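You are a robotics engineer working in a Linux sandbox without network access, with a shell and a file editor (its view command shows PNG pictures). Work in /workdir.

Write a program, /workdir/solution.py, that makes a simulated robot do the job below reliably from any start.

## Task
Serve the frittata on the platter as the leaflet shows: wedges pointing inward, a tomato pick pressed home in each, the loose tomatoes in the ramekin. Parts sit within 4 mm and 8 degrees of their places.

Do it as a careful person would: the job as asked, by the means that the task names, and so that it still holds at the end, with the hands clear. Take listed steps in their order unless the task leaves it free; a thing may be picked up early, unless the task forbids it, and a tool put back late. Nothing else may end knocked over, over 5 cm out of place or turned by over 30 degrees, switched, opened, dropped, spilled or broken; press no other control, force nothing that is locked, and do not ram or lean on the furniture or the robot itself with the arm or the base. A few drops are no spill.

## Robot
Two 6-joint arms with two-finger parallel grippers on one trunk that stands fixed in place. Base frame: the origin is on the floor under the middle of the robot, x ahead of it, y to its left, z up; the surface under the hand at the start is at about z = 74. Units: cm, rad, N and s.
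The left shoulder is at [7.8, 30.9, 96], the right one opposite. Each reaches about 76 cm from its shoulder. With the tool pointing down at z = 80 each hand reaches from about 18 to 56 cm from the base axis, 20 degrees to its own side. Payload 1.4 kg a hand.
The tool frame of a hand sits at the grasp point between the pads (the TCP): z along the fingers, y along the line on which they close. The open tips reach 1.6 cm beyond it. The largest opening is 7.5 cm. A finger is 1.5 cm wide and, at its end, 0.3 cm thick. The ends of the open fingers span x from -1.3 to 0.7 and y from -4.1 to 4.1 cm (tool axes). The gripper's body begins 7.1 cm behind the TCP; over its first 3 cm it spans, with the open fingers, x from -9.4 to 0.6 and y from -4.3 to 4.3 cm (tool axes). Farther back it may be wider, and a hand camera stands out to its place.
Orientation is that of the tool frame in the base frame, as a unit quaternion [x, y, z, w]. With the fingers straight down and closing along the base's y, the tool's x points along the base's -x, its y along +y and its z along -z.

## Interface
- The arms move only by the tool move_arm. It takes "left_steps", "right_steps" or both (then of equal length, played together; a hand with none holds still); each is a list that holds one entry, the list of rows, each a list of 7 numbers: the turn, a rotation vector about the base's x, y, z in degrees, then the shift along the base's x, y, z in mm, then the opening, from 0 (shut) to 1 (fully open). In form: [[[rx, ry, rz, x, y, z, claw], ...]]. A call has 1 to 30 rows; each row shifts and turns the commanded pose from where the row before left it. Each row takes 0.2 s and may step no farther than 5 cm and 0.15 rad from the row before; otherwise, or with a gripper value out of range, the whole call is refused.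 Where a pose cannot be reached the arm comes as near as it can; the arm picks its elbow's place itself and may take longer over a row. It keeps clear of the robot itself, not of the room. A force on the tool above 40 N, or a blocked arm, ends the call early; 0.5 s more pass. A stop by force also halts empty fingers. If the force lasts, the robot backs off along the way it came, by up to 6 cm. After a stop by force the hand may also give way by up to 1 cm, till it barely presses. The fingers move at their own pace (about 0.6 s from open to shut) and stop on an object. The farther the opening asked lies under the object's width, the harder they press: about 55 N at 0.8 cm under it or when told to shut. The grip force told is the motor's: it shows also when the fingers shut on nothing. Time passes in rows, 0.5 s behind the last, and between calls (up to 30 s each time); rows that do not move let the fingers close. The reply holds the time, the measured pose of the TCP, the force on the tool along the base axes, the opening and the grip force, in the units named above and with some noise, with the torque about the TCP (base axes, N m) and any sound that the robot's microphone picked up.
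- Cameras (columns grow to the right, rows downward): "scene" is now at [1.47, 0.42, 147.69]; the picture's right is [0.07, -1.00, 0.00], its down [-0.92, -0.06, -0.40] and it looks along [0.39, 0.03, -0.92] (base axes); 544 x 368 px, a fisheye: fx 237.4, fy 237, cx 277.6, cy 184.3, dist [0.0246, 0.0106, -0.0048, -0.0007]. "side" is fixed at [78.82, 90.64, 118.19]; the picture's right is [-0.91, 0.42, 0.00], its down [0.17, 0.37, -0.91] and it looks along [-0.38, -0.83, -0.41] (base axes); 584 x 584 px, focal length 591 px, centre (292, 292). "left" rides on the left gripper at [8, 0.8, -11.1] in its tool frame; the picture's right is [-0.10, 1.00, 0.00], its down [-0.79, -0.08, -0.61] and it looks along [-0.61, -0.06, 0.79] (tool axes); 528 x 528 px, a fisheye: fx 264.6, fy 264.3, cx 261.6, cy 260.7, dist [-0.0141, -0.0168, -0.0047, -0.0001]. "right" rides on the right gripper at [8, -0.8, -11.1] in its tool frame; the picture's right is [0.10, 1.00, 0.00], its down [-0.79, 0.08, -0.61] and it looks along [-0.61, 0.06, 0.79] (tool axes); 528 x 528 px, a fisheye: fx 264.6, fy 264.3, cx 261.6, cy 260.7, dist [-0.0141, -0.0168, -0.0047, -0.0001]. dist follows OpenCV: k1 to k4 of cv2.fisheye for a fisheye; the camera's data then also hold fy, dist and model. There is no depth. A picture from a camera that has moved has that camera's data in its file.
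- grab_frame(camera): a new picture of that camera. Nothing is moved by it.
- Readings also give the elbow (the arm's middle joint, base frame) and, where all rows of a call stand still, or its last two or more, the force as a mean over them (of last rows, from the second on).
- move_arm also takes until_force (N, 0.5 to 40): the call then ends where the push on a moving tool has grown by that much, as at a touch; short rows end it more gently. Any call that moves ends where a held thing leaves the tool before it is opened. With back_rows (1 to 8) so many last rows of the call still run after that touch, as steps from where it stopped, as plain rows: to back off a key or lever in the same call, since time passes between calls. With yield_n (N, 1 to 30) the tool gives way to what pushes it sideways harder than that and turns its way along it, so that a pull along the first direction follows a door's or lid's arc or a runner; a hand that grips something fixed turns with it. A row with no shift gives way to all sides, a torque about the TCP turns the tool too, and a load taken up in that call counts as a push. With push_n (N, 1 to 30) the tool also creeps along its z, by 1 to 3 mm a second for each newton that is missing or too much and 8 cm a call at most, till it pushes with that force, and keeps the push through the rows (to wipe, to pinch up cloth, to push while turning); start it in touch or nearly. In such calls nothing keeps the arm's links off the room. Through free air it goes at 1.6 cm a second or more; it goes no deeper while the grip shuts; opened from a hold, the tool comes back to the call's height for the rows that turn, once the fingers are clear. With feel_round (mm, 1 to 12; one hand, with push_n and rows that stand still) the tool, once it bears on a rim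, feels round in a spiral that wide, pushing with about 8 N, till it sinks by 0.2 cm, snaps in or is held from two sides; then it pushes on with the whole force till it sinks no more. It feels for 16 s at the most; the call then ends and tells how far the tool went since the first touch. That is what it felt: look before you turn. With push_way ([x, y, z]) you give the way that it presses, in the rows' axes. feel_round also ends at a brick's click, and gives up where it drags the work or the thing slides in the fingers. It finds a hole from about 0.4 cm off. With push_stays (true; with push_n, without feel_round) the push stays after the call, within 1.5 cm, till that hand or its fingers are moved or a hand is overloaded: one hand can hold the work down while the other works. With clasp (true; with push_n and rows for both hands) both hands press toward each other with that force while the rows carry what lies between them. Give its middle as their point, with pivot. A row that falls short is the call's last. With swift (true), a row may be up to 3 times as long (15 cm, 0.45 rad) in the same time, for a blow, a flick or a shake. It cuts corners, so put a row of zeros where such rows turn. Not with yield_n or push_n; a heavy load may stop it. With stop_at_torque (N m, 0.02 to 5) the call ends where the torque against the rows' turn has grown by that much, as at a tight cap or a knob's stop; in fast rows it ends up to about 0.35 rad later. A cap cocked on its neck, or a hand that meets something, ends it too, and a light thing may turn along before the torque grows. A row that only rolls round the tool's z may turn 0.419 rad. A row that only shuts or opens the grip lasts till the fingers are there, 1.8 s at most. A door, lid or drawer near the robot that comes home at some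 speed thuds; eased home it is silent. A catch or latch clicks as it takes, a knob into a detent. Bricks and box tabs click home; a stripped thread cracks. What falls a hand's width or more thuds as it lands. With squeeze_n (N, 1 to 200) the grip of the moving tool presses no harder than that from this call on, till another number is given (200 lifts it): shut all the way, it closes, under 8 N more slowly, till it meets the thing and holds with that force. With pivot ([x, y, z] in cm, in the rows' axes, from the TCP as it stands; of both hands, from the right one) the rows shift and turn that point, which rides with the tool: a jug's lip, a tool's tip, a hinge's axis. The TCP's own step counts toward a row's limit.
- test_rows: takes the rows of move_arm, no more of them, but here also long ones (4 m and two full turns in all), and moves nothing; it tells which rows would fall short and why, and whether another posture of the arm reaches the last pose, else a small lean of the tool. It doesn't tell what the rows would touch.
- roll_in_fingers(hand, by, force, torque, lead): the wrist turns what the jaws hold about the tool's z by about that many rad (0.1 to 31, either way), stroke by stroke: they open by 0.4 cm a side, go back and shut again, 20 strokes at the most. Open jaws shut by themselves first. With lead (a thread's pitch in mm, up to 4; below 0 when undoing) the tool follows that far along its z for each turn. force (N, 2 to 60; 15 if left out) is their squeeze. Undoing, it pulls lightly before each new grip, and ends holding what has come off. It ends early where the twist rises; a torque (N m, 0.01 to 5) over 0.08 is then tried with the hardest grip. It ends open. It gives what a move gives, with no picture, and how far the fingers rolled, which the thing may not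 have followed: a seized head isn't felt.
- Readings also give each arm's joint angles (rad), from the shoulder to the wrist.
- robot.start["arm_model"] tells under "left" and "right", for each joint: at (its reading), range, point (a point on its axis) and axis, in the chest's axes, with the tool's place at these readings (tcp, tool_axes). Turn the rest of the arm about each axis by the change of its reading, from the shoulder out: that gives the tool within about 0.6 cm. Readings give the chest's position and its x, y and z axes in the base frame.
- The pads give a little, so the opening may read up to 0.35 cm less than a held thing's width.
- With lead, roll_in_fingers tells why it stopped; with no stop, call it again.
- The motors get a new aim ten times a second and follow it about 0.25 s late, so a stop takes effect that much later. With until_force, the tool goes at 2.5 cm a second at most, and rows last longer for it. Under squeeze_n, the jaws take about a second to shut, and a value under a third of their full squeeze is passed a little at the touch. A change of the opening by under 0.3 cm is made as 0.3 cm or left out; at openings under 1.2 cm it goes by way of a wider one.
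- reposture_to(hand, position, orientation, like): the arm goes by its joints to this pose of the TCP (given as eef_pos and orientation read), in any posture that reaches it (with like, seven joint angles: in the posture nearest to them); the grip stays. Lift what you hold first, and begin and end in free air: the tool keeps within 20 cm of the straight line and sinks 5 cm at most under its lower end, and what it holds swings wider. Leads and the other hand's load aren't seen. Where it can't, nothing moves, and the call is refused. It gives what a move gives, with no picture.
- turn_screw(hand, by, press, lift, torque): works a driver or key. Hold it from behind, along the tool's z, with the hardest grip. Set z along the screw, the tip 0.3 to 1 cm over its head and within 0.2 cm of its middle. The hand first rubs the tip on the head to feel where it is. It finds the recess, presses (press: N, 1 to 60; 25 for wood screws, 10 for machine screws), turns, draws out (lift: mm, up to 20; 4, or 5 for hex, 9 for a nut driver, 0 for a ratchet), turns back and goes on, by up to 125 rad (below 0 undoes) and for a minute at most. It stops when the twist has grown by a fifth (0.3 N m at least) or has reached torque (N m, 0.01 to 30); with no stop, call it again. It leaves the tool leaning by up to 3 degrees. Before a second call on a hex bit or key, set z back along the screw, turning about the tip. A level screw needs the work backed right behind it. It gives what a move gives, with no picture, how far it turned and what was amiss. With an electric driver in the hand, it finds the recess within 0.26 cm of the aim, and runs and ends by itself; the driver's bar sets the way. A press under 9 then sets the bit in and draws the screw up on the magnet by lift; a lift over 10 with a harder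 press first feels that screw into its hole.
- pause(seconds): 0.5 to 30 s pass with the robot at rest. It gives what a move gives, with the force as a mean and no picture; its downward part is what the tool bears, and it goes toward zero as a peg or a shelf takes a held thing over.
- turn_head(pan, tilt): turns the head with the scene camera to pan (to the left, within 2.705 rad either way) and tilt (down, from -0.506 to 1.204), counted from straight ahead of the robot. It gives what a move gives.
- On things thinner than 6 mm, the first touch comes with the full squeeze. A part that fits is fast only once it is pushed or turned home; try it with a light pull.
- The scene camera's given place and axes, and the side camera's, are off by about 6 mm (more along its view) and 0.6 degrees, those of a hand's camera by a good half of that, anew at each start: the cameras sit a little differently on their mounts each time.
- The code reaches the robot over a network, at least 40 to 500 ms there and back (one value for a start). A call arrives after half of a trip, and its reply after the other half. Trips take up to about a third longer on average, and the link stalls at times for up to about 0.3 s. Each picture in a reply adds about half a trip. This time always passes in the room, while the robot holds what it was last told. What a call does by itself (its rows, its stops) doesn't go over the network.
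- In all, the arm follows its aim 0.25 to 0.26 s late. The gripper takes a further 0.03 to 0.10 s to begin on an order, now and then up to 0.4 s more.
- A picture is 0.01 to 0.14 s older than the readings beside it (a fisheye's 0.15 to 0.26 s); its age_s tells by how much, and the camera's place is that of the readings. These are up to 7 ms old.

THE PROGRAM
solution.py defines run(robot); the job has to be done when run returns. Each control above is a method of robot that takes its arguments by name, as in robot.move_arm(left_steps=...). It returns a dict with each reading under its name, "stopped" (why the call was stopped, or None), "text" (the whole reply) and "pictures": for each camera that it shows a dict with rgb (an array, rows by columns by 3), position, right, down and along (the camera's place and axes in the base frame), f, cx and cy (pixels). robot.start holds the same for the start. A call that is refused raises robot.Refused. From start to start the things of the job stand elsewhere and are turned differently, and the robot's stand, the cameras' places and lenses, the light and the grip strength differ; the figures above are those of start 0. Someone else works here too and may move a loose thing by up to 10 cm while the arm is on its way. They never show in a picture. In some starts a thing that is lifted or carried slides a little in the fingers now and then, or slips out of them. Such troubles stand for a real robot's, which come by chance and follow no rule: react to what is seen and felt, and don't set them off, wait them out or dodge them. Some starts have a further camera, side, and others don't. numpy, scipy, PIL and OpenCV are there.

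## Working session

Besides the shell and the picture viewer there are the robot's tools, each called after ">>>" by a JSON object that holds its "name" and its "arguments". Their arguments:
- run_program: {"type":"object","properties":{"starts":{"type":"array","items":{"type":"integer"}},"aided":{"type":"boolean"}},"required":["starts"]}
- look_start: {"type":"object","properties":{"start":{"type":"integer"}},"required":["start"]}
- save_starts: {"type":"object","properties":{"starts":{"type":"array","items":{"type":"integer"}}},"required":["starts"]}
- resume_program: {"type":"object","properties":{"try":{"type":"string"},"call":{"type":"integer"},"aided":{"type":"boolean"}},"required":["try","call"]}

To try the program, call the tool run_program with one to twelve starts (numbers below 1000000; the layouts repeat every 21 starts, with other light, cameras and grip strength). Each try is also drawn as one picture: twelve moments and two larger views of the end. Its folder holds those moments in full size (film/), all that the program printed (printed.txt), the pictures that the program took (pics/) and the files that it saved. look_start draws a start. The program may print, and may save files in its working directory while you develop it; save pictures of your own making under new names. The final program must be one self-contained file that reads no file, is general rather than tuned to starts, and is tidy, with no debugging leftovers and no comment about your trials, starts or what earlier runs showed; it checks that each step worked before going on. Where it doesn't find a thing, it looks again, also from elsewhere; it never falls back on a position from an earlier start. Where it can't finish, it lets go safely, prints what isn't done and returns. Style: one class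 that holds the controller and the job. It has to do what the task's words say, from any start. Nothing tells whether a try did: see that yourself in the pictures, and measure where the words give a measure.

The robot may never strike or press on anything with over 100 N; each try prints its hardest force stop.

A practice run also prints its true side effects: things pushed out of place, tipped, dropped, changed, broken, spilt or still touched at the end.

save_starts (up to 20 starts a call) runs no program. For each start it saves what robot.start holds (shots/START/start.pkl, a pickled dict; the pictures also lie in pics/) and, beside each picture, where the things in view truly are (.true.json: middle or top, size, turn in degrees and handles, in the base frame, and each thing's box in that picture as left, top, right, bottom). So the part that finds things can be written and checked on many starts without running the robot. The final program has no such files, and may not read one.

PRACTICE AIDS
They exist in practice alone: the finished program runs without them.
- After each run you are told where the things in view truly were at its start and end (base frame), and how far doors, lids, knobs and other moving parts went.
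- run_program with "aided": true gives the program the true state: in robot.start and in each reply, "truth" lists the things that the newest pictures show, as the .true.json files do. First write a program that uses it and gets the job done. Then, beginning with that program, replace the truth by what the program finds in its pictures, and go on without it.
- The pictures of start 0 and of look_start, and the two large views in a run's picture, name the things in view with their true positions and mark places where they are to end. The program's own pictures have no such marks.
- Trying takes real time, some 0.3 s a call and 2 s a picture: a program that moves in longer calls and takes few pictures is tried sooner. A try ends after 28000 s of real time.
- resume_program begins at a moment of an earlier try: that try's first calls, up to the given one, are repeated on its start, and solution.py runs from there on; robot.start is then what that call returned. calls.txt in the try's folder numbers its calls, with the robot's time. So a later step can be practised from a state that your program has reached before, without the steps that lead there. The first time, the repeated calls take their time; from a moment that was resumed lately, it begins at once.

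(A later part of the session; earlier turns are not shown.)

```bash
cd /workdir; cat src/c_room.py src/d_plan.py
```

```text
# ---------------------------------------------------------------- obstacles

TALL = 30.0
BODY_MIDDLE, BODY_HALF = np.array([0.0, 0.0, 80.0]), np.array([18.0, 46.5, 9.0])


def unknown_heights():
    """What is taken for granted before the survey: the room above the middle of the table is free."""
    return np.where((MAP[..., 0] > 72) | (MAP[..., 1] < -43.5), TALL, 8.0)


def strangeness(view, things):
    """For each pixel, from 0 to 1: how unlike wood its colour is, and the same with dark patches counted in."""
    yellow, red, light = np.moveaxis(view.colour - view.arm.table, -1, 0)
    coloured = np.max([-yellow / 0.14, -red / 0.07, (yellow - np.maximum(red, 0)) / 0.2, red / 0.35], 0)
    dark = cv2.morphologyEx(light, cv2.MORPH_BLACKHAT, np.ones((35, 35))) / 0.4
    known = np.zeros(light.shape, np.uint8)
    for part, frame in parts_of(things):
        cv2.fillPoly(known, [np.int32(project(view, apply(frame, outline(part, apply(inverse(frame), pos(view.eye)))[0])))], 1)
    return np.clip(2 * np.dstack([coloured, np.maximum(coloured, dark)]) - 1.3, 0, 1) * (1 - cv2.dilate(known, np.ones((5, 5))))[..., None]


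def map_heights(views, things):
    """The height of whatever else stands on the table: up to where many views see bare wood through it."""
    heights, left = np.zeros(MAP.shape[:2] + (2,)), np.ones(MAP.shape[:2], bool)
    for part, frame in parts_of(things):
        spots = (apply(frame, part.points) - MAP[0, 0])[:, 1::-1] / CELL
        left &= cv2.fillConvexPoly(np.zeros(left.shape), cv2.convexHull(np.int32(spots.round())), 1) == 0
    left = np.dstack([ndimage.binary_erosion(left, iterations=2, border_value=1)] * 2)
    blockers = parts_of(thing for thing in things if thing.kind in ("ramekin", "wedge"))
    images = [strangeness(view, things) for view in views]
    for level in np.r_[0.8:8:0.8, 9:TALL:2]:
        cells = left[..., 1].copy()
        points, covered, total, weights = MAP[cells] + level * UP, 0, 0, 1e-4
        for view, image in zip(views, images):
            pixels, seen = in_sight(view, points, blockers)
            weight = (seen / norm(points - pos(view.eye)))[:, None]
            total, weights = total + weight * sample(image, pixels), weights + weight
            covered += in_sight(view, points)[1][:, None]
        left[cells] &= np.where(covered > 1, total > 0.6 * weights, unknown_heights()[cells][:, None] > level)
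        left = ndimage.binary_opening(left, np.ones((2, 2, 1)))
        heights[left] = level + (0.8 if level < 8 else 2)
    # The robot's own body shows behind the map's near edge. What is merely dark and flat is a shadow.
    heights[:10] = heights[10]
    return np.where(heights[..., 1] > 3.5, heights[..., 1], heights[..., 0])


def distance_field(heights):
    """The distance to the nearest obstacle, up to 7 cm, in layers above the table."""
    flat = np.array([cv2.distanceTransform((heights <= z).astype(np.uint8), cv2.DIST_L2, 5) for z in np.arange(0, TALL, CELL)])
    flat = np.clip((flat - 1) * CELL, -CELL, 7)
    field = flat.copy()
    for i in range(1, int(7 / CELL)):
        field[i:] = np.minimum(field[i:], np.hypot(flat[:-i], (i - 0.5) * CELL))
    return np.moveaxis(field, 0, -1)


def room_around(scene, points, radii=0.0):
    """The distance from points or spheres to the mapped obstacles, the robot's body, the things and the table.

    The table's top is known best of all, so it counts as a little farther off than it is.
    """
    flat = points.reshape(-1, 3)
    room = ndimage.map_coordinates(scene.field, ((flat - MAP[0, 0]) / CELL).T, order=1, mode="nearest")
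    room = np.minimum(room, (np.abs(flat - BODY_MIDDLE) - BODY_HALF).max(1) - 1.5)
    low = np.flatnonzero(flat[:, 2] < TABLE + 13)
    for thing in scene.things:
        span = max(norm(part.middle) + part.size for part in thing.parts) + 4
        near = low[norm(flat[low] - pos(thing.pose)) < span]
        room[near] = np.minimum(room[near], distance_to(thing, flat[near]))
    return np.minimum(room.reshape(points.shape[:-1]) - radii, np.maximum(2 * (points[..., 2] - radii - TABLE) + 0.1, -1))


def clearance(scene, arm, q, gap, load=None):
    """For each posture, the least room around the hand, the links and the points of a load, given in the tool's frame.

    The other arm counts as parked.
    """
    tools, (links, radii) = tool_pose(arm, q), link_spheres(arm, q)
    points, radii = [hand_points(tools, gap), links], np.r_[HAND[:, 3], radii]
    if load is not None:
        points, radii = points + [apply(tools, load)], np.r_[radii, np.zeros(len(load))]
    return np.minimum(room_around(scene, np.concatenate(points, -2), radii).min(-1), apart(arm_spheres(arm, q), arm.rival) - 6.5)


def apart(spheres, other_spheres):
    (mine, my_radii), (theirs, their_radii) = spheres, other_spheres
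    return (norm(mine[..., :, None, :] - theirs[..., None, :, :]) - my_radii[:, None] - their_radii).min((-1, -2))


# ---------------------------------------------------------------- planning

HOVER = 4.5
PAD = np.array([0.05, 0.0, 1.0])
FINGERTIP = np.array([0.2, 0.0, 1.3])
TILTS = deg(np.r_[-45:30:7.5, 30:48:4, 49:60:2])
FLIPS = np.array([0, np.pi])
RIM_GAP = 2.0


def strain(arm, q):
    """What speaks against postures for coming near a joint's stop or the end of the reach; infinite beyond it.

    A plan that is made with an empty hand keeps some room for how the grasp turns out.
    """
    room = joint_room(arm, q) + 0.05 * bool(arm.load)
    return np.where(room < 0, np.inf, 12 * np.maximum(0.25 - room, 0) ** 2 + 5 * np.maximum(0.8 - q[..., 2], 0) ** 2)


def crowding(room):
    return np.where(room < 0.05, np.inf, 6 * np.maximum(0.8 - room, 0) ** 2)


def raised(arm, tool, height):
    """The pose from which the hand comes down to this one. A wedge comes tip first, past the ramekin's flaring rim."""
    if not arm.load:
        return backed(tool, height)
    return shifted(tool, height * (UP + 0.2 * (arm.load.kind == "wedge") * rot(tool) @ arm.held[:3, 0]))


def entry_strain(arm, tools):
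    return strain(arm, joint_angles(arm, tools)) + 0.3 * strain(arm, joint_angles(arm, backed(tools, HOVER)))


def entry_room(scene, arm, tools, gaps):
    """The least room around the hand on its way down to these poses; the fingertips alone rule out most of them."""
    gaps = gaps + np.zeros(len(tools))
    room = room_around(scene, hand_points(tools, gaps, HAND[HAND[:, 2] > 0])).min(-1)
    for height in 0, 1, 2.5:
        k = room > -0.1
        room[k] = np.minimum(room[k], clearance(scene, arm, joint_angles(arm, backed(tools[k], height)), gaps[k]) + 0.15 * height)
    return room


def without(scene, *things):
    return Record(things=but(scene.things, *things), field=scene.field, lane=scene.lane)


def cheapest(costs, surcharge):
    """The index and the total of the best choice, where the surcharge is too slow to be reckoned for all."""
    order = np.argsort(costs)[:np.isfinite(costs).sum()]
    best, least = None, np.inf
    for first in range(0, len(order), 200):
        chunk = order[first:first + 200]
        if costs[chunk[0]] >= least - 0.05:
            break
        totals = costs[chunk] + surcharge(chunk)
        if totals.min() < least:
            best, least = chunk[totals.argmin()], totals.min()
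    return best, least


def on_its_side(thing):
    return thing.kind == "wedge" and abs(thing.pose[2, 2]) < 0.6


def tip_angle(held):
    """How far a held pick's tip points from the fingers' way toward the camera."""
    return np.arctan2(-held[..., 0, 2], -held[..., 2, 2])


def pinches_slice(held):
    """Whether fingers that close on a pick's tomato would meet the slice under it first."""
    x, y, z = np.moveaxis(apply(held, ring(1.33, -1.28, 24)), -1, 0)
    front, back = (np.interp(-z, -FINGER[:, 0], FINGER[:, i]) for i in (1, 2))
    return ((np.abs(y) > 1.1) & (z < 1.7) & (x < front + 0.1) & (x > back - 0.1)).any(-1)


def grasps(thing):
    """Poses of the tool that take hold of a thing, its width there, the openings to come with, and what speaks against each."""
    at, banks, shallow = pos(thing.pose), deg(np.arange(-32, 33, 8)), 0
    if thing.kind == "ramekin":
        around, spare, flip, skew, bank, tilt = grid(deg(np.arange(0, 360, 15)), [2.2], FLIPS, deg([-30, -15, 0, 15, 30]), 2 * banks[2:-2], TILTS)
        seats = pose(about(2, around) @ about(0, deg(-15)), at + 3.8 * polar(around + np.pi / 2) + 2.2 * UP)
        widths, costs = 0.4, (skew / 0.3) ** 2 + (bank / 0.25) ** 2
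    elif on_its_side(thing):
        spare, flip, skew, bank, tilt = grid([1.9], FLIPS, deg([-12, 0, 12]), banks[1:-1], TILTS)
        seats = pose(about(2, heading(thing.pose[:3, 2]) + np.pi / 2), apply(thing.pose, [1.6, 0, 0]))
        widths, costs = 2.5, (skew / 0.25) ** 2 + (bank / 0.22) ** 2
    elif thing.kind == "wedge":
        along, rise, spare, flip, skew, bank, tilt = grid([0.6, 1.4, 2.3], [0, 0.4], [1.4, 2.3], FLIPS, deg([-12, 0, 12]), banks[1:-1], TILTS)
        # The fingers bear on the tapered sides with that edge of theirs which is nearest to the wide end.
        edges = apply(placed(tool_rotation(flip, 0 * bank, tilt), PAD, (rise - 0.1)[:, None] * UP), FINGER_EDGES)
        high, low = (np.where(edges[..., 2] < level, edges[..., 0], -9).max(1) for level in (1.1, 0.1))
        seats = thing.pose @ pose(np.eye(3), np.c_[along - high, 0 * along, rise - 0.1])
        widths = 2.85 + 0.56 * along
        costs = (skew / 0.25) ** 2 + (bank / 0.22) ** 2 + (along - 1.4) ** 2 + rise + 2 * (high - low) ** 2
    elif thing.kind == "tomato":
        rise, shallow, spare, flip, skew, bank, tilt = grid([0, 0.2, 0.35], [0, 1], [0.8, 1.6], FLIPS, deg(np.arange(-90, 90, 10)), banks, TILTS)
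        seats, widths, costs = pose(np.eye(3), at + rise[:, None] * UP), 2.3, (bank / 0.4) ** 2 + (rise / 0.25) ** 2
    else:
        # A pick is taken by its tomato, or else by its stick near the tip or by its knob.
        spot, rise, spare, flip, skew, bank, tilt = grid(range(5), [0, 0.25], [0.9, 1.7, 2.5], FLIPS, deg(np.arange(-40, 41, 10)), banks, TILTS)
        along, shallow, widths, costs = np.array([[0, 0, 2.3, 0], [0.3, 0, 2.3, 0.3], [0.2, 1, 2.3, 0.3], [-2.9, 0, 0.15, 6], [3, 0, 0.45, 7]])[spot].T
        spots = np.maximum(at + np.outer(along, thing.pose[:3, 2]), [0, -99, TABLE + 0.6])
        seats = pose(about(2, heading(thing.pose[:3, 2])), spots + rise[:, None] * UP)
        costs = costs + (bank / 0.4) ** 2 + (rise / 0.25) ** 2 + (spare > 2)
    tools = seats @ placed(tool_rotation(flip + skew, bank, tilt), PAD + np.outer(shallow, FINGERTIP - PAD), np.zeros(3))
    if thing.kind == "pick":
        held, k = inverse(tools) @ thing.pose, widths > 1
        costs += (held[:, 1, 2] / np.where(k, 0.25, 0.4)) ** 2
        costs[k] += 2 * pinches_slice(held[k])
    return Record(tools=tools, widths=widths + 0 * spare, gaps=widths + spare, costs=costs + 3 * shallow + 0.5 * (tilt - 0.25) ** 2)


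def plan_grasp(scene, arm, thing, places=None, limit=np.inf):
    """The best grasp from which the thing can go to one of the places; with none given, a pick is to be pivoted."""
    options = grasps(thing)
    costs = options.costs + entry_strain(arm, options.tools)
    able = costs < limit
    tools, gaps, costs = options.tools[able], options.gaps[able], costs[able]
    holds, ends = inverse(thing.pose) @ tools, tools.copy()
    if places:
        onward = np.full(len(tools), np.inf)
        for frame, cost in zip(places.frames, places.costs):
            totals = cost + strain(arm, joint_angles(arm, frame @ holds))
            ends[totals < onward], onward = frame @ holds[totals < onward], np.minimum(onward, totals)
        costs = costs + onward
    elif thing.kind == "pick":
        held = inverse(holds)
        costs[(tip_angle(held) < deg(40)) | (np.abs(held[:, 1, 2]) > 0.3) | (norm(pos(held) - PAD) > 0.45)] = np.inf

    def surcharge(k):
        extra = crowding(entry_room(scene, arm, tools[k], gaps[k]))
        if places and places.firm:
            free = np.isfinite(extra)
            extra[free] += crowding(entry_room(without(scene, thing), arm, ends[k[free]], gaps[k[free]]) + 0.1)
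        return extra

    best, cost = cheapest(np.where(costs < limit, costs, np.inf), surcharge)
    return None if cost >= limit else Record(arm=arm, thing=thing, tool=tools[best], gap=gaps[best], width=options.widths[able][best], cost=cost)


def choice(frames, costs=0.0, firm=True):
    """Places to which a thing may go; if they are not firm, there are more of their kind."""
    return Record(frames=frames, costs=costs + np.zeros(len(frames)), firm=firm)


def plan_release(scene, arm, places):
    """The best of the places for what the hand holds, and how wide to open there."""
    place, spare = grid(np.arange(len(places.frames)), [1.8, 1.2, 0.7])
    tools = places.frames[place] @ inverse(arm.held)
    costs = places.costs[place] + entry_strain(arm, tools) + 0.5 * (1.8 - spare) ** 2
    costs += 0.7 * np.abs(joint_angles(arm, shifted(tools, HOVER * UP)) - arm.reading).max(1)
    best, cost = cheapest(costs, lambda k: crowding(entry_room(scene, arm, tools[k], arm.gap + spare[k]) + 0.1))
    return None if best is None else Record(frame=places.frames[place[best]], gap=arm.gap + spare[best], cost=cost)


def on_platter(platter, angle, radius, height):
    return platter.pose @ pose(about(2, angle), radius * polar(angle) + height * UP)


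def slots(platter):
    return on_platter(platter, (np.arange(6) + 0.5) * SECTOR, WEDGE_PLACE, FLOOR + 1.3)


def nearest_slot(platter, wedge):
    return min(slots(platter), key=lambda slot: norm(pos(slot) - pos(wedge.pose)))


def ramekin_places(platter):
    return choice(on_platter(platter, deg(np.arange(0.0, 360, 10)), 0, FLOOR))


def tomato_places(arm, platter, ramekin, tomatoes):
    """Places in the ramekin beside the tomatoes there: the leaflet's square, from the far side, and as low as can be."""
    angle, drop = grid(deg(np.arange(0, 360, 15)), [0.1, 0.5, 0.9, 1.3, 1.8])
    spots = pos(ramekin.pose) + 1.75 * polar(angle + heading(platter.pose[:3, 0])) + (1.58 + drop[:, None]) * UP
    costs = 0.6 * drop ** 2 + 2 * np.sin(2 * angle) ** 2 - 0.15 * (norm(spots[:, :2] - arm.base[:2]) - norm(pos(ramekin.pose)[:2] - arm.base[:2]))
    for tomato in tomatoes:
        away = spots - pos(tomato.pose)
        costs += np.where(norm(away) < 2.4, np.inf, 4 * np.maximum(2.5 - norm(away[:, :2]), 0) ** 2)
    spot, yaw, bank, tilt = grid(np.flatnonzero(np.isfinite(costs)), deg(np.arange(-60, 61, 20)), deg([-15, 0, 15]), deg(np.arange(10, 46, 7)))
    rotations = tool_rotation(heading(pos(ramekin.pose) - arm.base) + yaw, bank, tilt)
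    return choice(pose(rotations @ rot(arm.held), spots[spot]), costs[spot] + bank ** 2)


def levelled(thing):
    """The rotation nearest to the thing's in which it lies at rest."""
    axis = thing.pose[:3, 2]
    if thing.kind == "pick":
        return turn_between(axis, polar(heading(axis)) - 0.08 * UP) @ rot(thing.pose)
    if on_its_side(thing):
        faces = SHAPES["wedge"][0].planes[:, :3] @ rot(thing.pose).T
        return turn_between(faces[faces[:, 2].argmin()], -UP) @ rot(thing.pose)
    return turn_between(axis, UP * np.sign(axis[2])) @ rot(thing.pose)


def spare_places(scene, arm, user, thing, count=3):
    """Free places on the table where an arm can lay a thing so that it is handy for the arm that is to use it."""
    x, y = grid(np.arange(25, 68, 2.0), np.arange(-50, 53, 2.0))
    spots, scene, size = np.c_[x, y, TABLE + 0 * x], without(scene, thing), norm(corners(thing)).max()
    low, high = (room_around(scene, spots[:, None] + np.vstack([ring(0, z, 1), ring(size / 2, z, 8), ring(size, z, 16)])).min(1) for z in (0.6, 2.5))
    costs = np.where(low < 0.9, 400, 0.5 * (5.1 - high) ** 2) + 0.02 * norm(spots - pos(thing.pose)) + 2 * (x < 26)
    for base, weight in (arm.base, 0.3), (user.base, 1.5):
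        costs += weight * (np.maximum(np.abs(norm(spots[:, :2] - base[:2]) - 38) - 4, 0) / 4) ** 2
    costs += np.interp(norm(spots[:, None] - scene.lane).min(1) - RIM - size, [1.6, 2, 3.5, 5.5], [200, 4, 1, 0])
    best = np.argsort(costs)[:min(4 * count, max((costs < 400).sum(), 1)):4]
    spot, yaw, askew = grid(best, deg(np.arange(0, 360, 15)), [0, 1])
    rotations = about(2, yaw) @ np.array([levelled(thing), rot(thing.pose)])[askew]
    frames = pose(rotations, spots[spot] + (0.03 - (rotations[:, 2] @ corners(thing).T).min(1))[:, None] * UP)
    # A wedge that lies crosswise can be taken from either end; a pick is best taken from beyond its tip.
    outward = heading(spots[spot] - user.base)
    off = {"wedge": wrap(heading(rotations[:, :, 1]) - outward, np.pi), "pick": wrap(heading(rotations[:, :, 2]) - outward)}.get(thing.kind, 0)
    return choice(frames, costs[spot] - costs[best[0]] + 2 * off ** 2 + 8 * askew, firm=False)


def plan_shove(scene, arm, wedge):
    """A push with the shut fingertips that topples a wedge off its side, or swings its tip round to where it can be taken."""
    if on_its_side(wedge):
        up = np.sign(wedge.pose[2, 1])
        after = wedge.pose @ pose(about(0, up * np.pi / 2), [0, -1.0 * up, -3.1])
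        pushes = [(*apply(wedge.pose, [[2.6, 1.3 * up, 3.0], [2.6, 1.3 * up, -2.2]]), pose(about(2, heading(after[:3, 0])), pos(after)))]
    else:
        level = placed(about(2, heading(wedge.pose[:3, 0])), [-2.6, 0, 0], apply(wedge.pose, [-2.6, 0, 0]))
        pushes = [(*apply(level, [[-2.6, 2.6 * side, rise], [-2.6, -sweep * side, rise]]),
                   level @ placed(about(2, side * np.arctan((sweep + 1) / 5.3)), [2.7, 0, 0], [2.7, 0, 0]))
                  for side, sweep, rise in itertools.product((1, -1), (1.5, 3), (0, 0.6))]
    yaw, bank, tilt = grid(heading(pos(wedge.pose) - arm.base) + deg(np.arange(-90, 91, 15)), deg([-30, -15, 0, 15, 30]), TILTS)
    plans = []
    for start, end, after in pushes:
        starts, ends = (placed(tool_rotation(yaw, bank, tilt), FINGERTIP, point) for point in (start, end))
        off = wrap(heading(after[:3, 0]) - heading(pos(after) - arm.base), np.pi)
        costs = entry_strain(arm, starts) + entry_strain(arm, ends) + bank ** 2 + 0.5 * tilt ** 2 + 2 * off ** 2
        costs += 0.3 * (norm(pos(after) - arm.base) - norm(pos(wedge.pose) - arm.base))
        costs += 3 * max(1.5 - room_around(without(scene, wedge), apply(after, corners(wedge)).clip([0, -99, TABLE + 2])).min(), 0)
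        best, cost = cheapest(costs, lambda k: crowding(entry_room(scene, arm, starts[k], 0.0))
                              + crowding(entry_room(without(scene, wedge), arm, ends[k], 0.0)))
        if best is not None:
            plans.append(Record(start=starts[best], end=ends[best], after=after, cost=cost))
    return min(plans, key=lambda plan: plan.cost, default=None)


def workplace(scene, arms, platter):
    """A place for the platter at which both arms reach all over it."""
    spots = np.stack(grid(np.arange(41.5, 50, 0.5), platter.pose[1, 3] + np.arange(-3, 3.1, 0.5), [TABLE]), -1)
    fixed = without(scene, platter, *(thing for thing in scene.things if thing.kind not in FIXTURES))
    room = room_around(fixed, spots[:, None] + ring(RIM, 1, 48)).min(1)
    costs = 8 * np.maximum(2 - room, 0) ** 2 + 0.02 * sum(norm(spots - arm.base) ** 2 for arm in arms)
    return spots[costs.argmin()]


def plan_slide(scene, arm, platter, way):
    """The best pinch on the near rim with which a hand can draw or push the platter along a way."""
    off, flip, lean, tilt = grid(deg(np.arange(-12, 13, 3)), FLIPS, deg([10, 20, 30]), deg(np.arange(-40, 41, 10)))
    around = heading(-np.sign(way[0]) * way) + off
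    seats = pose(about(2, around - np.pi / 2) @ about(0, -lean), pos(platter.pose) + 14.12 * polar(around) + 1.03 * UP)
    tools = seats @ placed(tool_rotation(flip, 0 * flip, tilt), FINGERTIP, np.zeros(3))
    costs = entry_strain(arm, tools) + entry_strain(arm, shifted(tools, way)) + 3 * (lean - 0.45) ** 2 + tilt ** 2 + 20 * off ** 2
    around_it = without(scene, platter, *(thing for thing in scene.things if rides(platter, thing)))
    best, cost = cheapest(costs, lambda k: crowding(0.15 + np.minimum(entry_room(scene, arm, tools[k], RIM_GAP),
                                                                      entry_room(around_it, arm, shifted(tools[k], way), RIM_GAP))))
    return None if best is None else Record(arm=arm, tool=tools[best], cost=cost)


PEG = np.array([0.1, 0.0, 0.7])
PEG_RADIUS = 3.1
# A pick is turned in the fingers until its tip leans by this much from their way.
TIP_ANGLE = deg(41)


def peg_poses(tool, held, rotation, angles, backs=0.0):
    """Poses of the helping hand whose shut fingertips lie across the stick of a held pick at these angles, or so far short of it."""
    angles, backs = np.broadcast_arrays(np.atleast_1d(angles), backs)
    offsets = PEG_RADIUS * np.stack([np.sin(angles), np.full(len(angles), -held[1, 2]), np.cos(angles)], -1)
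    return placed(rotation, PEG + np.outer(backs, UP), apply(tool, pos(held) + offsets))


def plan_pivot(scene, arm, helper):
    """Where the two hands meet to turn a pick: the holding hand's pose and the helping hand's rotation."""
    spots = np.stack(grid(np.arange(34, 45, 2), np.arange(-16, 1, 2), TABLE + np.arange(10, 20)), -1)
    yaw = heading(spots - helper.base)
    tools = placed(tool_rotation(yaw + np.pi / 2, 0 * yaw, deg(10) + 0 * yaw), PAD, spots)
    rotations = about(2, yaw) @ about(1, deg(-65)) @ about(2, -np.pi / 2) @ DOWNWARD
    pegs = joint_angles(helper, np.array([peg_poses(tool, arm.held, rotation, deg([150, 90, 30])) for tool, rotation in zip(tools, rotations)]))
    q = joint_angles(arm, tools)
    costs = strain(arm, q) + strain(helper, pegs).max(1) + 0.15 * spots[:, 2] + 0.004 * norm(spots[:, :2] - [41, -6]) ** 2
    swept = PAD + np.vstack([ring(4, 0, 12)[:, [0, 2, 1]]])
    best, _ = cheapest(costs, lambda k: crowding(np.minimum(clearance(scene, arm, q[k], arm.gap, swept),
                                                            clearance(scene, helper, pegs[k], 0.0).min(1)) - 1.5))
    if best is None:
        raise RuntimeError("no room to turn the pick")
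    return tools[best], rotations[best]


def pick_places(wedge, held):
    """Poses of a held pick that stands pressed home in a wedge."""
    upright = turn_between(held[:3, 2], UP) @ rot(held)
    return choice(pose(about(2, deg(np.arange(0, 360, 6))) @ upright, apply(wedge.pose, PICK_SEAT)))


def off_midline(thing, held):
    """How far the middle of a held thing, where the pads touch it, lies to one side of the tool's axis."""
    axis = {"wedge": held[:3, 0], "pick": held[:3, 2]}.get(thing.kind, np.zeros(3))
    return held[1, 3] + axis[1] * (axis @ (PAD - pos(held)))


def centred(arm, thing, held):
    """The pose of a thing in the hand, kept near the middle between the fingers, where good pictures have shown that to be."""
    aside = off_midline(thing, held) - np.median(arm.midlines)
    return held if thing.kind == "ramekin" else shifted(held, [0, np.clip(aside, -0.08, 0.08) - aside, 0])


def load_points(arm):
    """The corners of what the hand holds, in the tool's frame."""
    if arm.load:
        return apply(arm.held, np.vstack([part.points[::1 + len(part.points) // 20] for part in arm.load.parts]))
    return None


def detours(arm, start, goal):
    """Lists of postures that end at the goal: the direct way first, then higher ones and ones nearer to the robot."""
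    def lifted(q, up, back):
        return joint_angles(arm, shifted(tool_pose(arm, q), up * UP - back * polar(q[0])))

    yield [goal]
    for up, back in ((3, 0), (6, 0), (6, 6), (12, 4), (16, 14)):
        yield [lifted((start + goal) / 2, up, back), goal]
        yield [lifted(start, up, back), lifted(goal, up, back), goal]
        yield [lifted(start, up, back), lifted((start + goal) / 2, up + 3, back + 8), lifted(goal, up, back), goal]


def postures(start, stations):
    return np.vstack([np.linspace(a, b, int(3 + np.abs(b - a).max() / 0.03)) for a, b in zip([start, *stations], stations)])


def plan_way(scene, arm, start, goal, gap):
    """Postures that lead to the goal clear of everything: the first of the usual ways that does, or the best one bent at random."""
    load, random = load_points(arm), np.random.default_rng()
    needed = min(1.5, clearance(scene, arm, np.array([start, goal]), gap, load).min() - 0.15)
    room = min(-0.15, joint_room(arm, np.array([start, goal])).min() - 0.02)

    def lack(stations):
        path = postures(start, stations)
        return np.maximum(needed - clearance(scene, arm, path, gap, load), 0) + 10 * np.maximum(room - joint_room(arm, path), 0)

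    ways = []
    for stations in detours(arm, start, goal):
        ways.append((lack(stations).sum(), stations))
        if ways[-1][0] == 0:
            return stations
    least, best = min((way for way in ways if len(way[1]) == 4), key=lambda way: way[0])
    for _ in range(400):
        bend = random.normal(0, random.choice([0.05, 0.15]), (4, 6)) * random.integers(0, 2, (4, 1)) * [[1], [1], [1], [0]]
        least, best = min((least, best), (lack(best + bend).sum(), best + bend), key=lambda way: way[0])
        if least == 0:
            break
    if lack(best).max() > max(needed - 0.7, 0.1):
        raise RuntimeError("no free way for the %s arm" % arm.name)
    return best


def viewpoint(scene, arm, point, earlier=(), wanted=UP, distances=(6, 10)):
    """A posture from which the hand's camera looks at a point, from another side than the earlier views did."""
    yaw, bank, tilt, aside, ahead = grid(heading(point - arm.base) + deg(np.arange(-100, 101, 20)), deg([-30, -15, 0, 15, 30]),
                                         deg(np.arange(-30, 46, 15)), [2.5, 7], distances)
    tools = placed(tool_rotation(yaw, bank, tilt), np.c_[aside, 0 * aside, ahead], point)
    q, sights = joint_angles(arm, tools), unit(pos(tools @ arm.seat) - point)
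    costs = 4 * (1 - sights @ wanted) + 0.3 * np.abs(q - arm.reading).max(1) + 0.05 * ahead + strain(arm, q)
    costs[pos(tools)[:, 2] - point[2] < 0.6 * distances[0]] = np.inf
    for view in earlier:
        costs += 3 * np.exp(-(norm(sights - unit(pos(view.eye) - point)) / 0.45) ** 2)
    best, _ = cheapest(costs, lambda k: crowding(clearance(scene, arm, q[k], FULL_GAP, load_points(arm)) - 1.2))
    if best is None:
        raise RuntimeError("no place to look from")
    return q[best]


def in_place(things, platter, thing, tolerance):
    """Whether a thing is where the leaflet shows it."""
    served = [other for other in things if other.home]
    if thing.kind == "tomato":
        spots = [apply(inverse(other.pose), pos(thing.pose)) for other in served if other.kind == "ramekin"]
        return any(norm(spot[:2]) < 2.8 and spot[2] < 2.6 for spot in spots)
    if thing.kind == "pick":
        return False
    # The ramekin is centred by its ring as soon as it stands on the floor.
    places, tolerance = (slots(platter), tolerance) if thing.kind == "wedge" else (ramekin_places(platter).frames, 0.45)
    errors = np.array([twist_to(place, thing.pose) for place in places])
    return bool(((norm(errors[:, 3:5]) < tolerance) & (np.abs(errors[:, 5]) < 0.4) & (norm(errors[:, :3]) < deg(6))).any())


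def rides(platter, thing):
    return thing is not platter and norm(apply(inverse(platter.pose) @ thing.pose, corners(thing))[:, :2]).max() < RIM


def rim_gap(thing, places):
    """How near the platter's rim comes to a thing if the platter is at these places."""
    return norm((apply(thing.pose, corners(thing))[:, None] - places)[..., :2]).min() - RIM


def in_the_way(thing, lane):
    return rim_gap(thing, lane[-1]) < 1.2 or rim_gap(thing, lane) < min(rim_gap(thing, lane[0]) - 1, 0.5)
```

```bash
cd /workdir; cat src/e_motion.py src/f_look.py
```

```text
# ---------------------------------------------------------------- the controller and the job

HOME = {"left": pose(DOWNWARD, [28, 37, 97]), "right": pose(DOWNWARD, [28, -33, 97])}
# Postures of the survey: the TCP's place, then yaw, bank and tilt in degrees.
SURVEY = {
    "right": [(33, -33, 100, 15, -10, 35), (40, -9, 90, 15, 40, 45), (44, 2, 89, -25, -5, 40), (33, -22, 88, -40, 0, 0),
              (57, -27, 89, 0, -10, 30), (59, -31, 89, 5, -5, 20), (55, -11, 88, 75, 10, 40), (33, 1, 89, 70, -10, 15),
              (48, -33, 91, 70, -10, -25), (48, -22, 87, 110, 0, -20), (33, -34, 88, 50, -10, -15)],
    "left": [(37, 46, 92, 10, 5, 10), (42, 8, 88, 0, -15, 45), (42, 9, 89, 65, 0, -20), (38, 18, 87, 40, 0, -25),
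             (57, 20, 90, -20, -35, 30), (54, 40, 98, 0, -5, 25), (49, 42, 93, -25, -20, 30), (30, 46, 92, 0, -30, 35),
             (41, 22, 89, -75, 40, 45), (54, 40, 90, -80, 15, -25), (48, -1, 95, -90, 20, 10)],
}
ORDER = ("ramekin", "tomato", "wedge", "pick")
PATIENCE = 14
MOST_STEPS = 120
GENTLY, FIRMLY = 3, 21


def survey_poses(arm):
    return [pose(tool_rotation(*deg(row[3:])), row[:3]) for row in SURVEY[arm.name]]


class FrittataServer:
    """Drives both arms and does the job. A step that goes wrong raises RuntimeError and is tried anew."""

    def __init__(self, robot):
        self.robot, self.reply = robot, robot.start
        self.left, self.right = self.arms = [read_arm(robot.start, hand) for hand in HANDS]
        for arm in self.arms:
            arm.command = read_angles(arm, self.read_pose(arm))
            arm.seat = inverse(self.read_pose(arm)) @ camera_pose(robot.start["pictures"][arm.name])
            arm.rival = arm_spheres(self.other(arm), joint_angles(self.other(arm), HOME[self.other(arm).name]))
            arm.midlines = [0.0]
            arm.way, arm.claw, arm.load, arm.held, arm.grip = np.zeros(6), 1.0, None, None, 0.0
            arm.lag, arm.lag_doubt = np.r_[LAG_MEAN.ravel(), np.zeros(6)], np.diag(np.r_[LAG_SPREAD ** 2, np.diag(OFFSET_DOUBT)])
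        self.take(robot.start)
        self.scene = Record(things=[], field=distance_field(unknown_heights()), lane=None)
        self.platter, self.lost = None, []
        self.troubled, self.checked, self.failures, self.searches = False, False, Counter(), Counter()

    # ------------------------------------------------------------ readings and commands

    def read_pose(self, arm):
        return pose(Rotation.from_quat(self.reply[arm.name + "_orientation"]).as_matrix(), self.reply[arm.name + "_eef_pos"])

    def take(self, reply):
        self.reply = reply
        for arm in self.arms:
            arm.reading, arm.gap = read_angles(arm, self.read_pose(arm)), reply[arm.name + "_finger_gap"]

    def other(self, arm):
        return self.right if arm is self.left else self.left

    def send(self, arms, commands, **options):
        """Plays a list of commanded joint angles for each arm; tells whether all of it ran."""
        paths = [np.clip([arm.command, *path], np.maximum(arm.low, [-9, -9, 0.05, -9, -9, -9]) + 0.005,
                         arm.high - 0.005) for arm, path in zip(arms, commands)]
        coarse, times = [tool_pose(arm, path) for arm, path in zip(arms, paths)], [0]
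        for i in range(len(paths[0]) - 1):
            twists = np.array([twist_to(poses[i], poses[i + 1]) for poses in coarse])
            count = int(max(norm(twists[:, :3]).max() / 0.125, norm(twists[:, 3:]).max() / 4)) + 1
            times += list(i + np.arange(1, count + 1) / count)
        paths = [np.stack([np.interp(times, np.arange(len(path)), joint) for joint in path.T], -1) for path in paths]
        for first in range(0, len(times) - 1, 30):
            rows = {}
            for arm, path in zip(arms, paths):
                poses = tool_pose(arm, np.vstack([arm.command, path[first + 1:first + 31]]))
                rows[arm.name + "_steps"] = [[np.r_[np.degrees(step[:3]), 10 * step[3:], arm.claw].tolist()
                                              for step in map(twist_to, poses, poses[1:])]]
            self.take(self.robot.move_arm(**rows, **options))
            short = re.search(r"out of reach.*?row (\d+)", self.reply["text"])
            for arm, path in zip(arms, paths):
                arm.command = path[first:first + 31][int(short[1]) if short else -1]
                arm.lag_doubt[24:, 24:] += OFFSET_DOUBT * bool(short)
            if self.reply["stopped"]:
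                self.take_stop()
            if self.reply["stopped"] or short:
                return False
        return True

    def take_stop(self):
        """After a stop the robot counts its rows from where the hands are."""
        for arm in self.arms:
            arm.command, arm.lag[24:] = arm.reading, 0
            arm.lag_doubt[24:], arm.lag_doubt[:, 24:] = 0, 0
            arm.lag_doubt[24:, 24:] = OFFSET_DOUBT
            if arm.load and "(%s hand): the held thing left" % arm.name in self.reply["stopped"]:
                self.lose_load(arm)

    def follow(self, arms, paths, touching=False, **options):
        """Leads the arms through true joint angles, with commands that allow for their flaws and their friction.

        At the end the joints are eased, or else the next jolt would make them slip on.
        """
        commands, ways = [], []
        for arm, path in zip(arms, paths):
            at, way, steps = true_angles(arm), np.zeros(6), []
            for goal in path:
                moving = (np.abs(goal - at) > 0.002) | (way * (goal - at) > 0)
                way, at = np.where(moving, np.sign(goal - at), way), np.where(moving, goal, at)
                reading, flank = at, np.where(way, way, arm.way)
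                for _ in range(2):
                    reading = reading + at - true_angles(arm, reading, flank)
                steps.append(command_for(arm, reading, np.where(way, way, REST_DRIVE * flank)))
            commands.append(steps + steps[-1:] * 3 + [command_for(arm, reading, REST_DRIVE * flank)])
            ways.append(way)
        arrived = self.send(arms, commands, **options)
        for arm, way, steps in zip(arms, ways, commands):
            arm.way = np.where(way, way, arm.way)
            if arrived and not touching and way.any():
                self.learn_lag(arm, steps[-2], way)
        if not arrived:
            raise RuntimeError(self.reply["stopped"] or "a pose was out of reach")

    @staticmethod
    def learn_lag(arm, command, way):
        """A Kalman step on how far the joints that moved trail their command."""
        terms = lag_terms(arm, arm.reading, way)[way != 0]
        surprise = (command - arm.reading)[way != 0] * 1e3 - terms @ arm.lag
        arm.lag_doubt[24:, 24:] += np.diag([0.02] * 3 + [0.3] * 3)
        spread = terms @ arm.lag_doubt @ terms.T + 6 * np.eye(len(terms))
        if surprise @ np.linalg.solve(spread, surprise) > 60:
            arm.lag_doubt[24:, 24:] += np.diag([20] * 3 + [50] * 3) ** 2
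            spread = terms @ arm.lag_doubt @ terms.T + 6 * np.eye(len(terms))
        gain = arm.lag_doubt @ terms.T @ np.linalg.inv(spread)
        arm.lag += gain @ surprise
        arm.lag_doubt -= gain @ terms @ arm.lag_doubt

    def fingers(self, arms, gap, squeeze=FIRMLY):
        for arm in arms:
            arm.claw = min(gap / FULL_GAP, 1.0)
        for _ in range(1 if gap else 2):
            self.send(arms, [[arm.command] for arm in arms], squeeze_n=squeeze)

    def relax(self, arms):
        """Takes the push out of arms that were sent farther than they got."""
        self.send(arms, [[command_for(arm, arm.reading, REST_DRIVE * arm.way)] * 2 for arm in arms])

    # ------------------------------------------------------------ moves

    def swing(self, arm, *stations):
        """Goes through postures by the joints. What a picture told of the hand's own place holds only nearby."""
        if np.abs(stations[-1] - arm.reading).max() > 0.4:
            arm.slack = np.zeros(6)
        path, pace = [true_angles(arm)], 0.06 if arm.load else 0.09
        for station in stations:
            start = path[-1]
            path += [start + t * (station - start) for t in eased(int(4 + np.abs(station - start).max() / pace))]
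        self.follow([arm], [path[1:]])

    def line(self, arm, goal, pace=1.2, **options):
        """Leads the tool straight to a pose."""
        start = true_pose(arm)
        twist = twist_to(start, goal)
        count = int(max(6, 2 + norm(twist[3:]) / pace, 2 + norm(twist[:3]) / 0.06))
        self.follow([arm], [joint_angles(arm, np.array([nudged(start, t * twist) for t in eased(count)]))], **options)

    def settle(self, arm, goal, tolerance=0.12, point=PAD, tries=4, **options):
        """Brings a point of the tool to where it is in this pose, with less heed to its height."""
        for _ in range(tries):
            q = true_angles(arm)
            lack = norm((apply(goal, point) - apply(tool_pose(arm, q), point)) * [1, 1, 0.5])
            step = trim(arm, q, goal, point)
            if lack < tolerance or not step.any():
                return
            if lack > 0.6:
                self.line(arm, goal, **options)
            else:
                self.follow([arm], [q + np.outer(eased(6), step)], **options)

    def descend(self, arm, goal, height=1.6):
        self.settle(arm, backed(goal, height), 0.2, tries=2)
        self.settle(arm, goal)

    def rise(self, arm):
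        self.line(arm, raised(arm, true_pose(arm), HOVER), touching=True)

    def hover(self, arm, goal):
        self.travel(arm, joint_angles(arm, raised(arm, goal, HOVER)))

    def travel(self, arm, goal, meeting=False):
        """Goes to a posture by a way that keeps clear of everything; the other arm makes way."""
        start, other = true_angles(arm), self.other(arm)
        stations = plan_way(self.scene, arm, start, goal, arm.gap if arm.load else arm.claw * FULL_GAP)
        between = apart(arm_spheres(arm, postures(start, stations)), arm_spheres(other, true_angles(other)))
        if not meeting and (between.min() < min(7, between[0] - 0.5) or between[-1] < 10):
            self.park(other)
        self.swing(arm, *stations)

    def park(self, arm):
        if norm(pos(true_pose(arm)) - pos(HOME[arm.name])) > 3:
            self.travel(arm, joint_angles(arm, HOME[arm.name]), meeting=True)

    # ------------------------------------------------------------ looking

    def all(self, *kinds, home=None):
        return [thing for thing in self.scene.things if thing.kind in kinds and home in (None, thing.home)]

    def look(self, arm):
        view = make_view(self.robot.grab_frame(camera=arm.name)["pictures"][arm.name], arm, self.other(arm))
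        arm.reading = view.reading
        return view

    def survey(self):
        """Looks over the whole table, finds the things, maps all else and calibrates the arms."""
        views, things = [], self.scene.things
        for arm in self.arms:
            if things:
                self.park(arm)
            self.swing(arm, joint_angles(arm, HOME[arm.name]))
        for shift in (0, 3, -3)[:1 if things else 3]:
            for arm in self.arms:
                for tool in survey_poses(arm):
                    self.swing(arm, joint_angles(arm, shifted(tool, [-abs(shift), shift, abs(shift)])))
                    views.append(self.look(arm))
                self.swing(arm, joint_angles(arm, HOME[arm.name]))
                arm.table = table_colour([view for view in views if view.arm is arm])
            things[:] = still_there(views, things)
            make_out(views, things, self.arms)
            if not any(missing(things, kind) for kind in COUNTS):
                break
        for arm in self.arms:
            arm.flaw_mean, arm.flaw_hold = arm.flaws, 1e6 * np.diag(FLAW_SPREAD ** -2)
        if not self.all("platter"):
            raise RuntimeError("the platter was not found")
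        self.platter, self.lost = self.all("platter")[0], []
        align_ribs(views, self.platter, but(things, self.platter))
        self.scene.field = distance_field(map_heights(views, things))
        return views

    def lose(self, thing):
        self.scene.things = but(self.scene.things, thing)
        self.lost.append(thing)

    def lose_load(self, arm):
        arm.load.pose = true_pose(arm) @ arm.held
        self.lost.append(arm.load)
        arm.load = None

    def seek(self, thing):
        """Looks for a lost thing around its last place, and then over the whole table."""
        point, views = np.r_[thing.pose[:2, 3], TABLE + 1], []
        arm = min(self.arms, key=lambda arm: norm(point - arm.base))
        for count in range(5 if thing.kind != "platter" else 0):
            self.travel(arm, viewpoint(self.scene, arm, point, views, distances=(8, 12) if count < 3 else (14, 18)))
            views.append(self.look(arm))
            if count in (2, 4):
                self.scene.things += find_things(views, self.scene.things)
                if not missing(self.scene.things, thing.kind):
                    return
        self.survey()

    def move_platter(self, frame):
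        for thing in [thing for thing in self.scene.things if rides(self.platter, thing)]:
            thing.pose = frame @ inverse(self.platter.pose) @ thing.pose
        self.platter.pose = frame

    def observe(self, arm, focus=(), loose=(), reach=30, felt=False):
        """Takes a picture where the hand is, and fits what it holds, the things in focus and the hand's own place to it."""
        view = self.look(arm)
        if arm.load:
            arm.load.pose = view.tool @ arm.held
        self.refit([view], focus, loose, [arm.load] if arm.load else [], reach, felt)
        arm.slack = view.slack
        if arm.load:
            self.refit_load(arm, view)
        return view

    def refit_load(self, arm, view):
        """Fits what the hand holds anew, since it may have slid in the fingers."""
        load = arm.load
        load.pose = view.tool @ arm.held
        tie(load, 0.08, 0.08, 0.15, 0.15)
        if load.kind in ("tomato", "pick"):
            # The size of so small a thing tells too little of its distance.
            sight = unit(pos(load.pose) - pos(view.eye))
            load.hold[3:, 3:] += np.outer(sight, sight) / 0.04 ** 2
        adjust([view], [load], (6, 3, 1.5), self.scene.things, reach=16)
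        share = load.shown / len(outline(load.parts[0], UP * 99)[0])
        if share > 0.4 and load.match > 0.6:
            arm.held = inverse(view.tool) @ load.pose
            if share > 0.52 and load.kind != "ramekin":
                arm.midlines.append(off_midline(load, arm.held))
        arm.held = centred(arm, load, arm.held)
        load.pose = view.tool @ arm.held

    def refit(self, views, focus=(), loose=(), others=(), reach=30, felt=False):
        """Fits the things in focus anew, of which the loose ones may be a little off; those around them are landmarks.

        A thing in focus that is not found counts as lost, unless the fingers have just felt it.
        """
        things, leeway = self.scene.things, 0.03 * len(views) ** 2
        near = [thing for thing in things if among(thing, focus) or any(
            norm(pos(thing.pose) - pos(view.tool)) < 14 + 1.5 * thing.parts[0].size for view in views)]
        before = [thing.pose for thing in near]
        for thing in loose:
            adjust(views, [hold_still(thing, True, leeway)], (5, 2.5), [*others, *but(things, thing)], reach)
        adjust(views, [hold_still(thing, among(thing, loose), leeway) for thing in near], (4, 2, 1.2), [*others, *but(things, *near)],
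               arms=[arm for arm in self.arms if any(view.arm is arm for view in views)])
        kept = focus if len(views) > 1 else loose
        if among(self.platter, kept):
            align_ribs(views, self.platter, [*others, *but(things, self.platter)])
        after, gone = [thing.pose for thing in near], [thing for thing in focus if vanished(thing, things) and not felt]
        for thing, frame in zip(near, before):
            thing.pose = frame
        for thing in gone:
            if reach < 30 or not among(thing, loose):
                return self.refit(views, focus, [*but(loose, thing), thing], others)
            self.lose(thing)
            raise RuntimeError("the %s is not where it was" % thing.kind)
        for thing, frame in sorted(zip(near, after), key=lambda pair: pair[0] is not self.platter):
            if among(thing, kept) and among(thing, focus) and clearly_seen(thing):
                if thing is self.platter:
                    self.move_platter(frame)
                thing.pose = frame

    def inspect(self, arm, thing, count=2):
        """Looks down on a thing from several sides and fits it anew; on the platter also all that is served there."""
        views = []
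        for _ in range(count):
            self.travel(arm, viewpoint(self.scene, arm, pos(thing.pose), views))
            views.append(self.look(arm))
        served = [self.platter, *self.all("ramekin", "wedge", home=True)]
        self.refit(views, [thing, *served] if rim_gap(thing, pos(self.platter.pose)) < 0 else [thing], [thing])

    def sight_pick(self, arm):
        """Fits the pick in a hand to the pictures of both hands, at whatever angle it is."""
        views, rivals = [self.look(arm), self.look(self.other(arm))], []
        for angle in tip_angle(arm.held), *deg([25, 45, 65, 90, 115]):
            for view in views:
                view.slack = np.zeros(6)
                view.tool, view.eye = mounted(view, view.arm.flaws)
            pick = make_thing("pick", views[0].tool @ pose(about(1, angle - tip_angle(arm.held)) @ rot(arm.held), pos(arm.held)))
            adjust(views, [tie(pick, 0.3, 0.3, 0.3, 0.3)], (5, 3, 1.5, 1.2), reach=10, arms=self.arms)
            rivals.append(Record(score=pick.shown * pick.match, held=inverse(views[0].tool) @ pick.pose, slack=views[1].slack))
        best = max(rivals, key=lambda rival: rival.score)
        if best.score < 20:
            raise RuntimeError("the pick is not seen in the hand")
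        arm.held, self.other(arm).slack = best.held, best.slack
```

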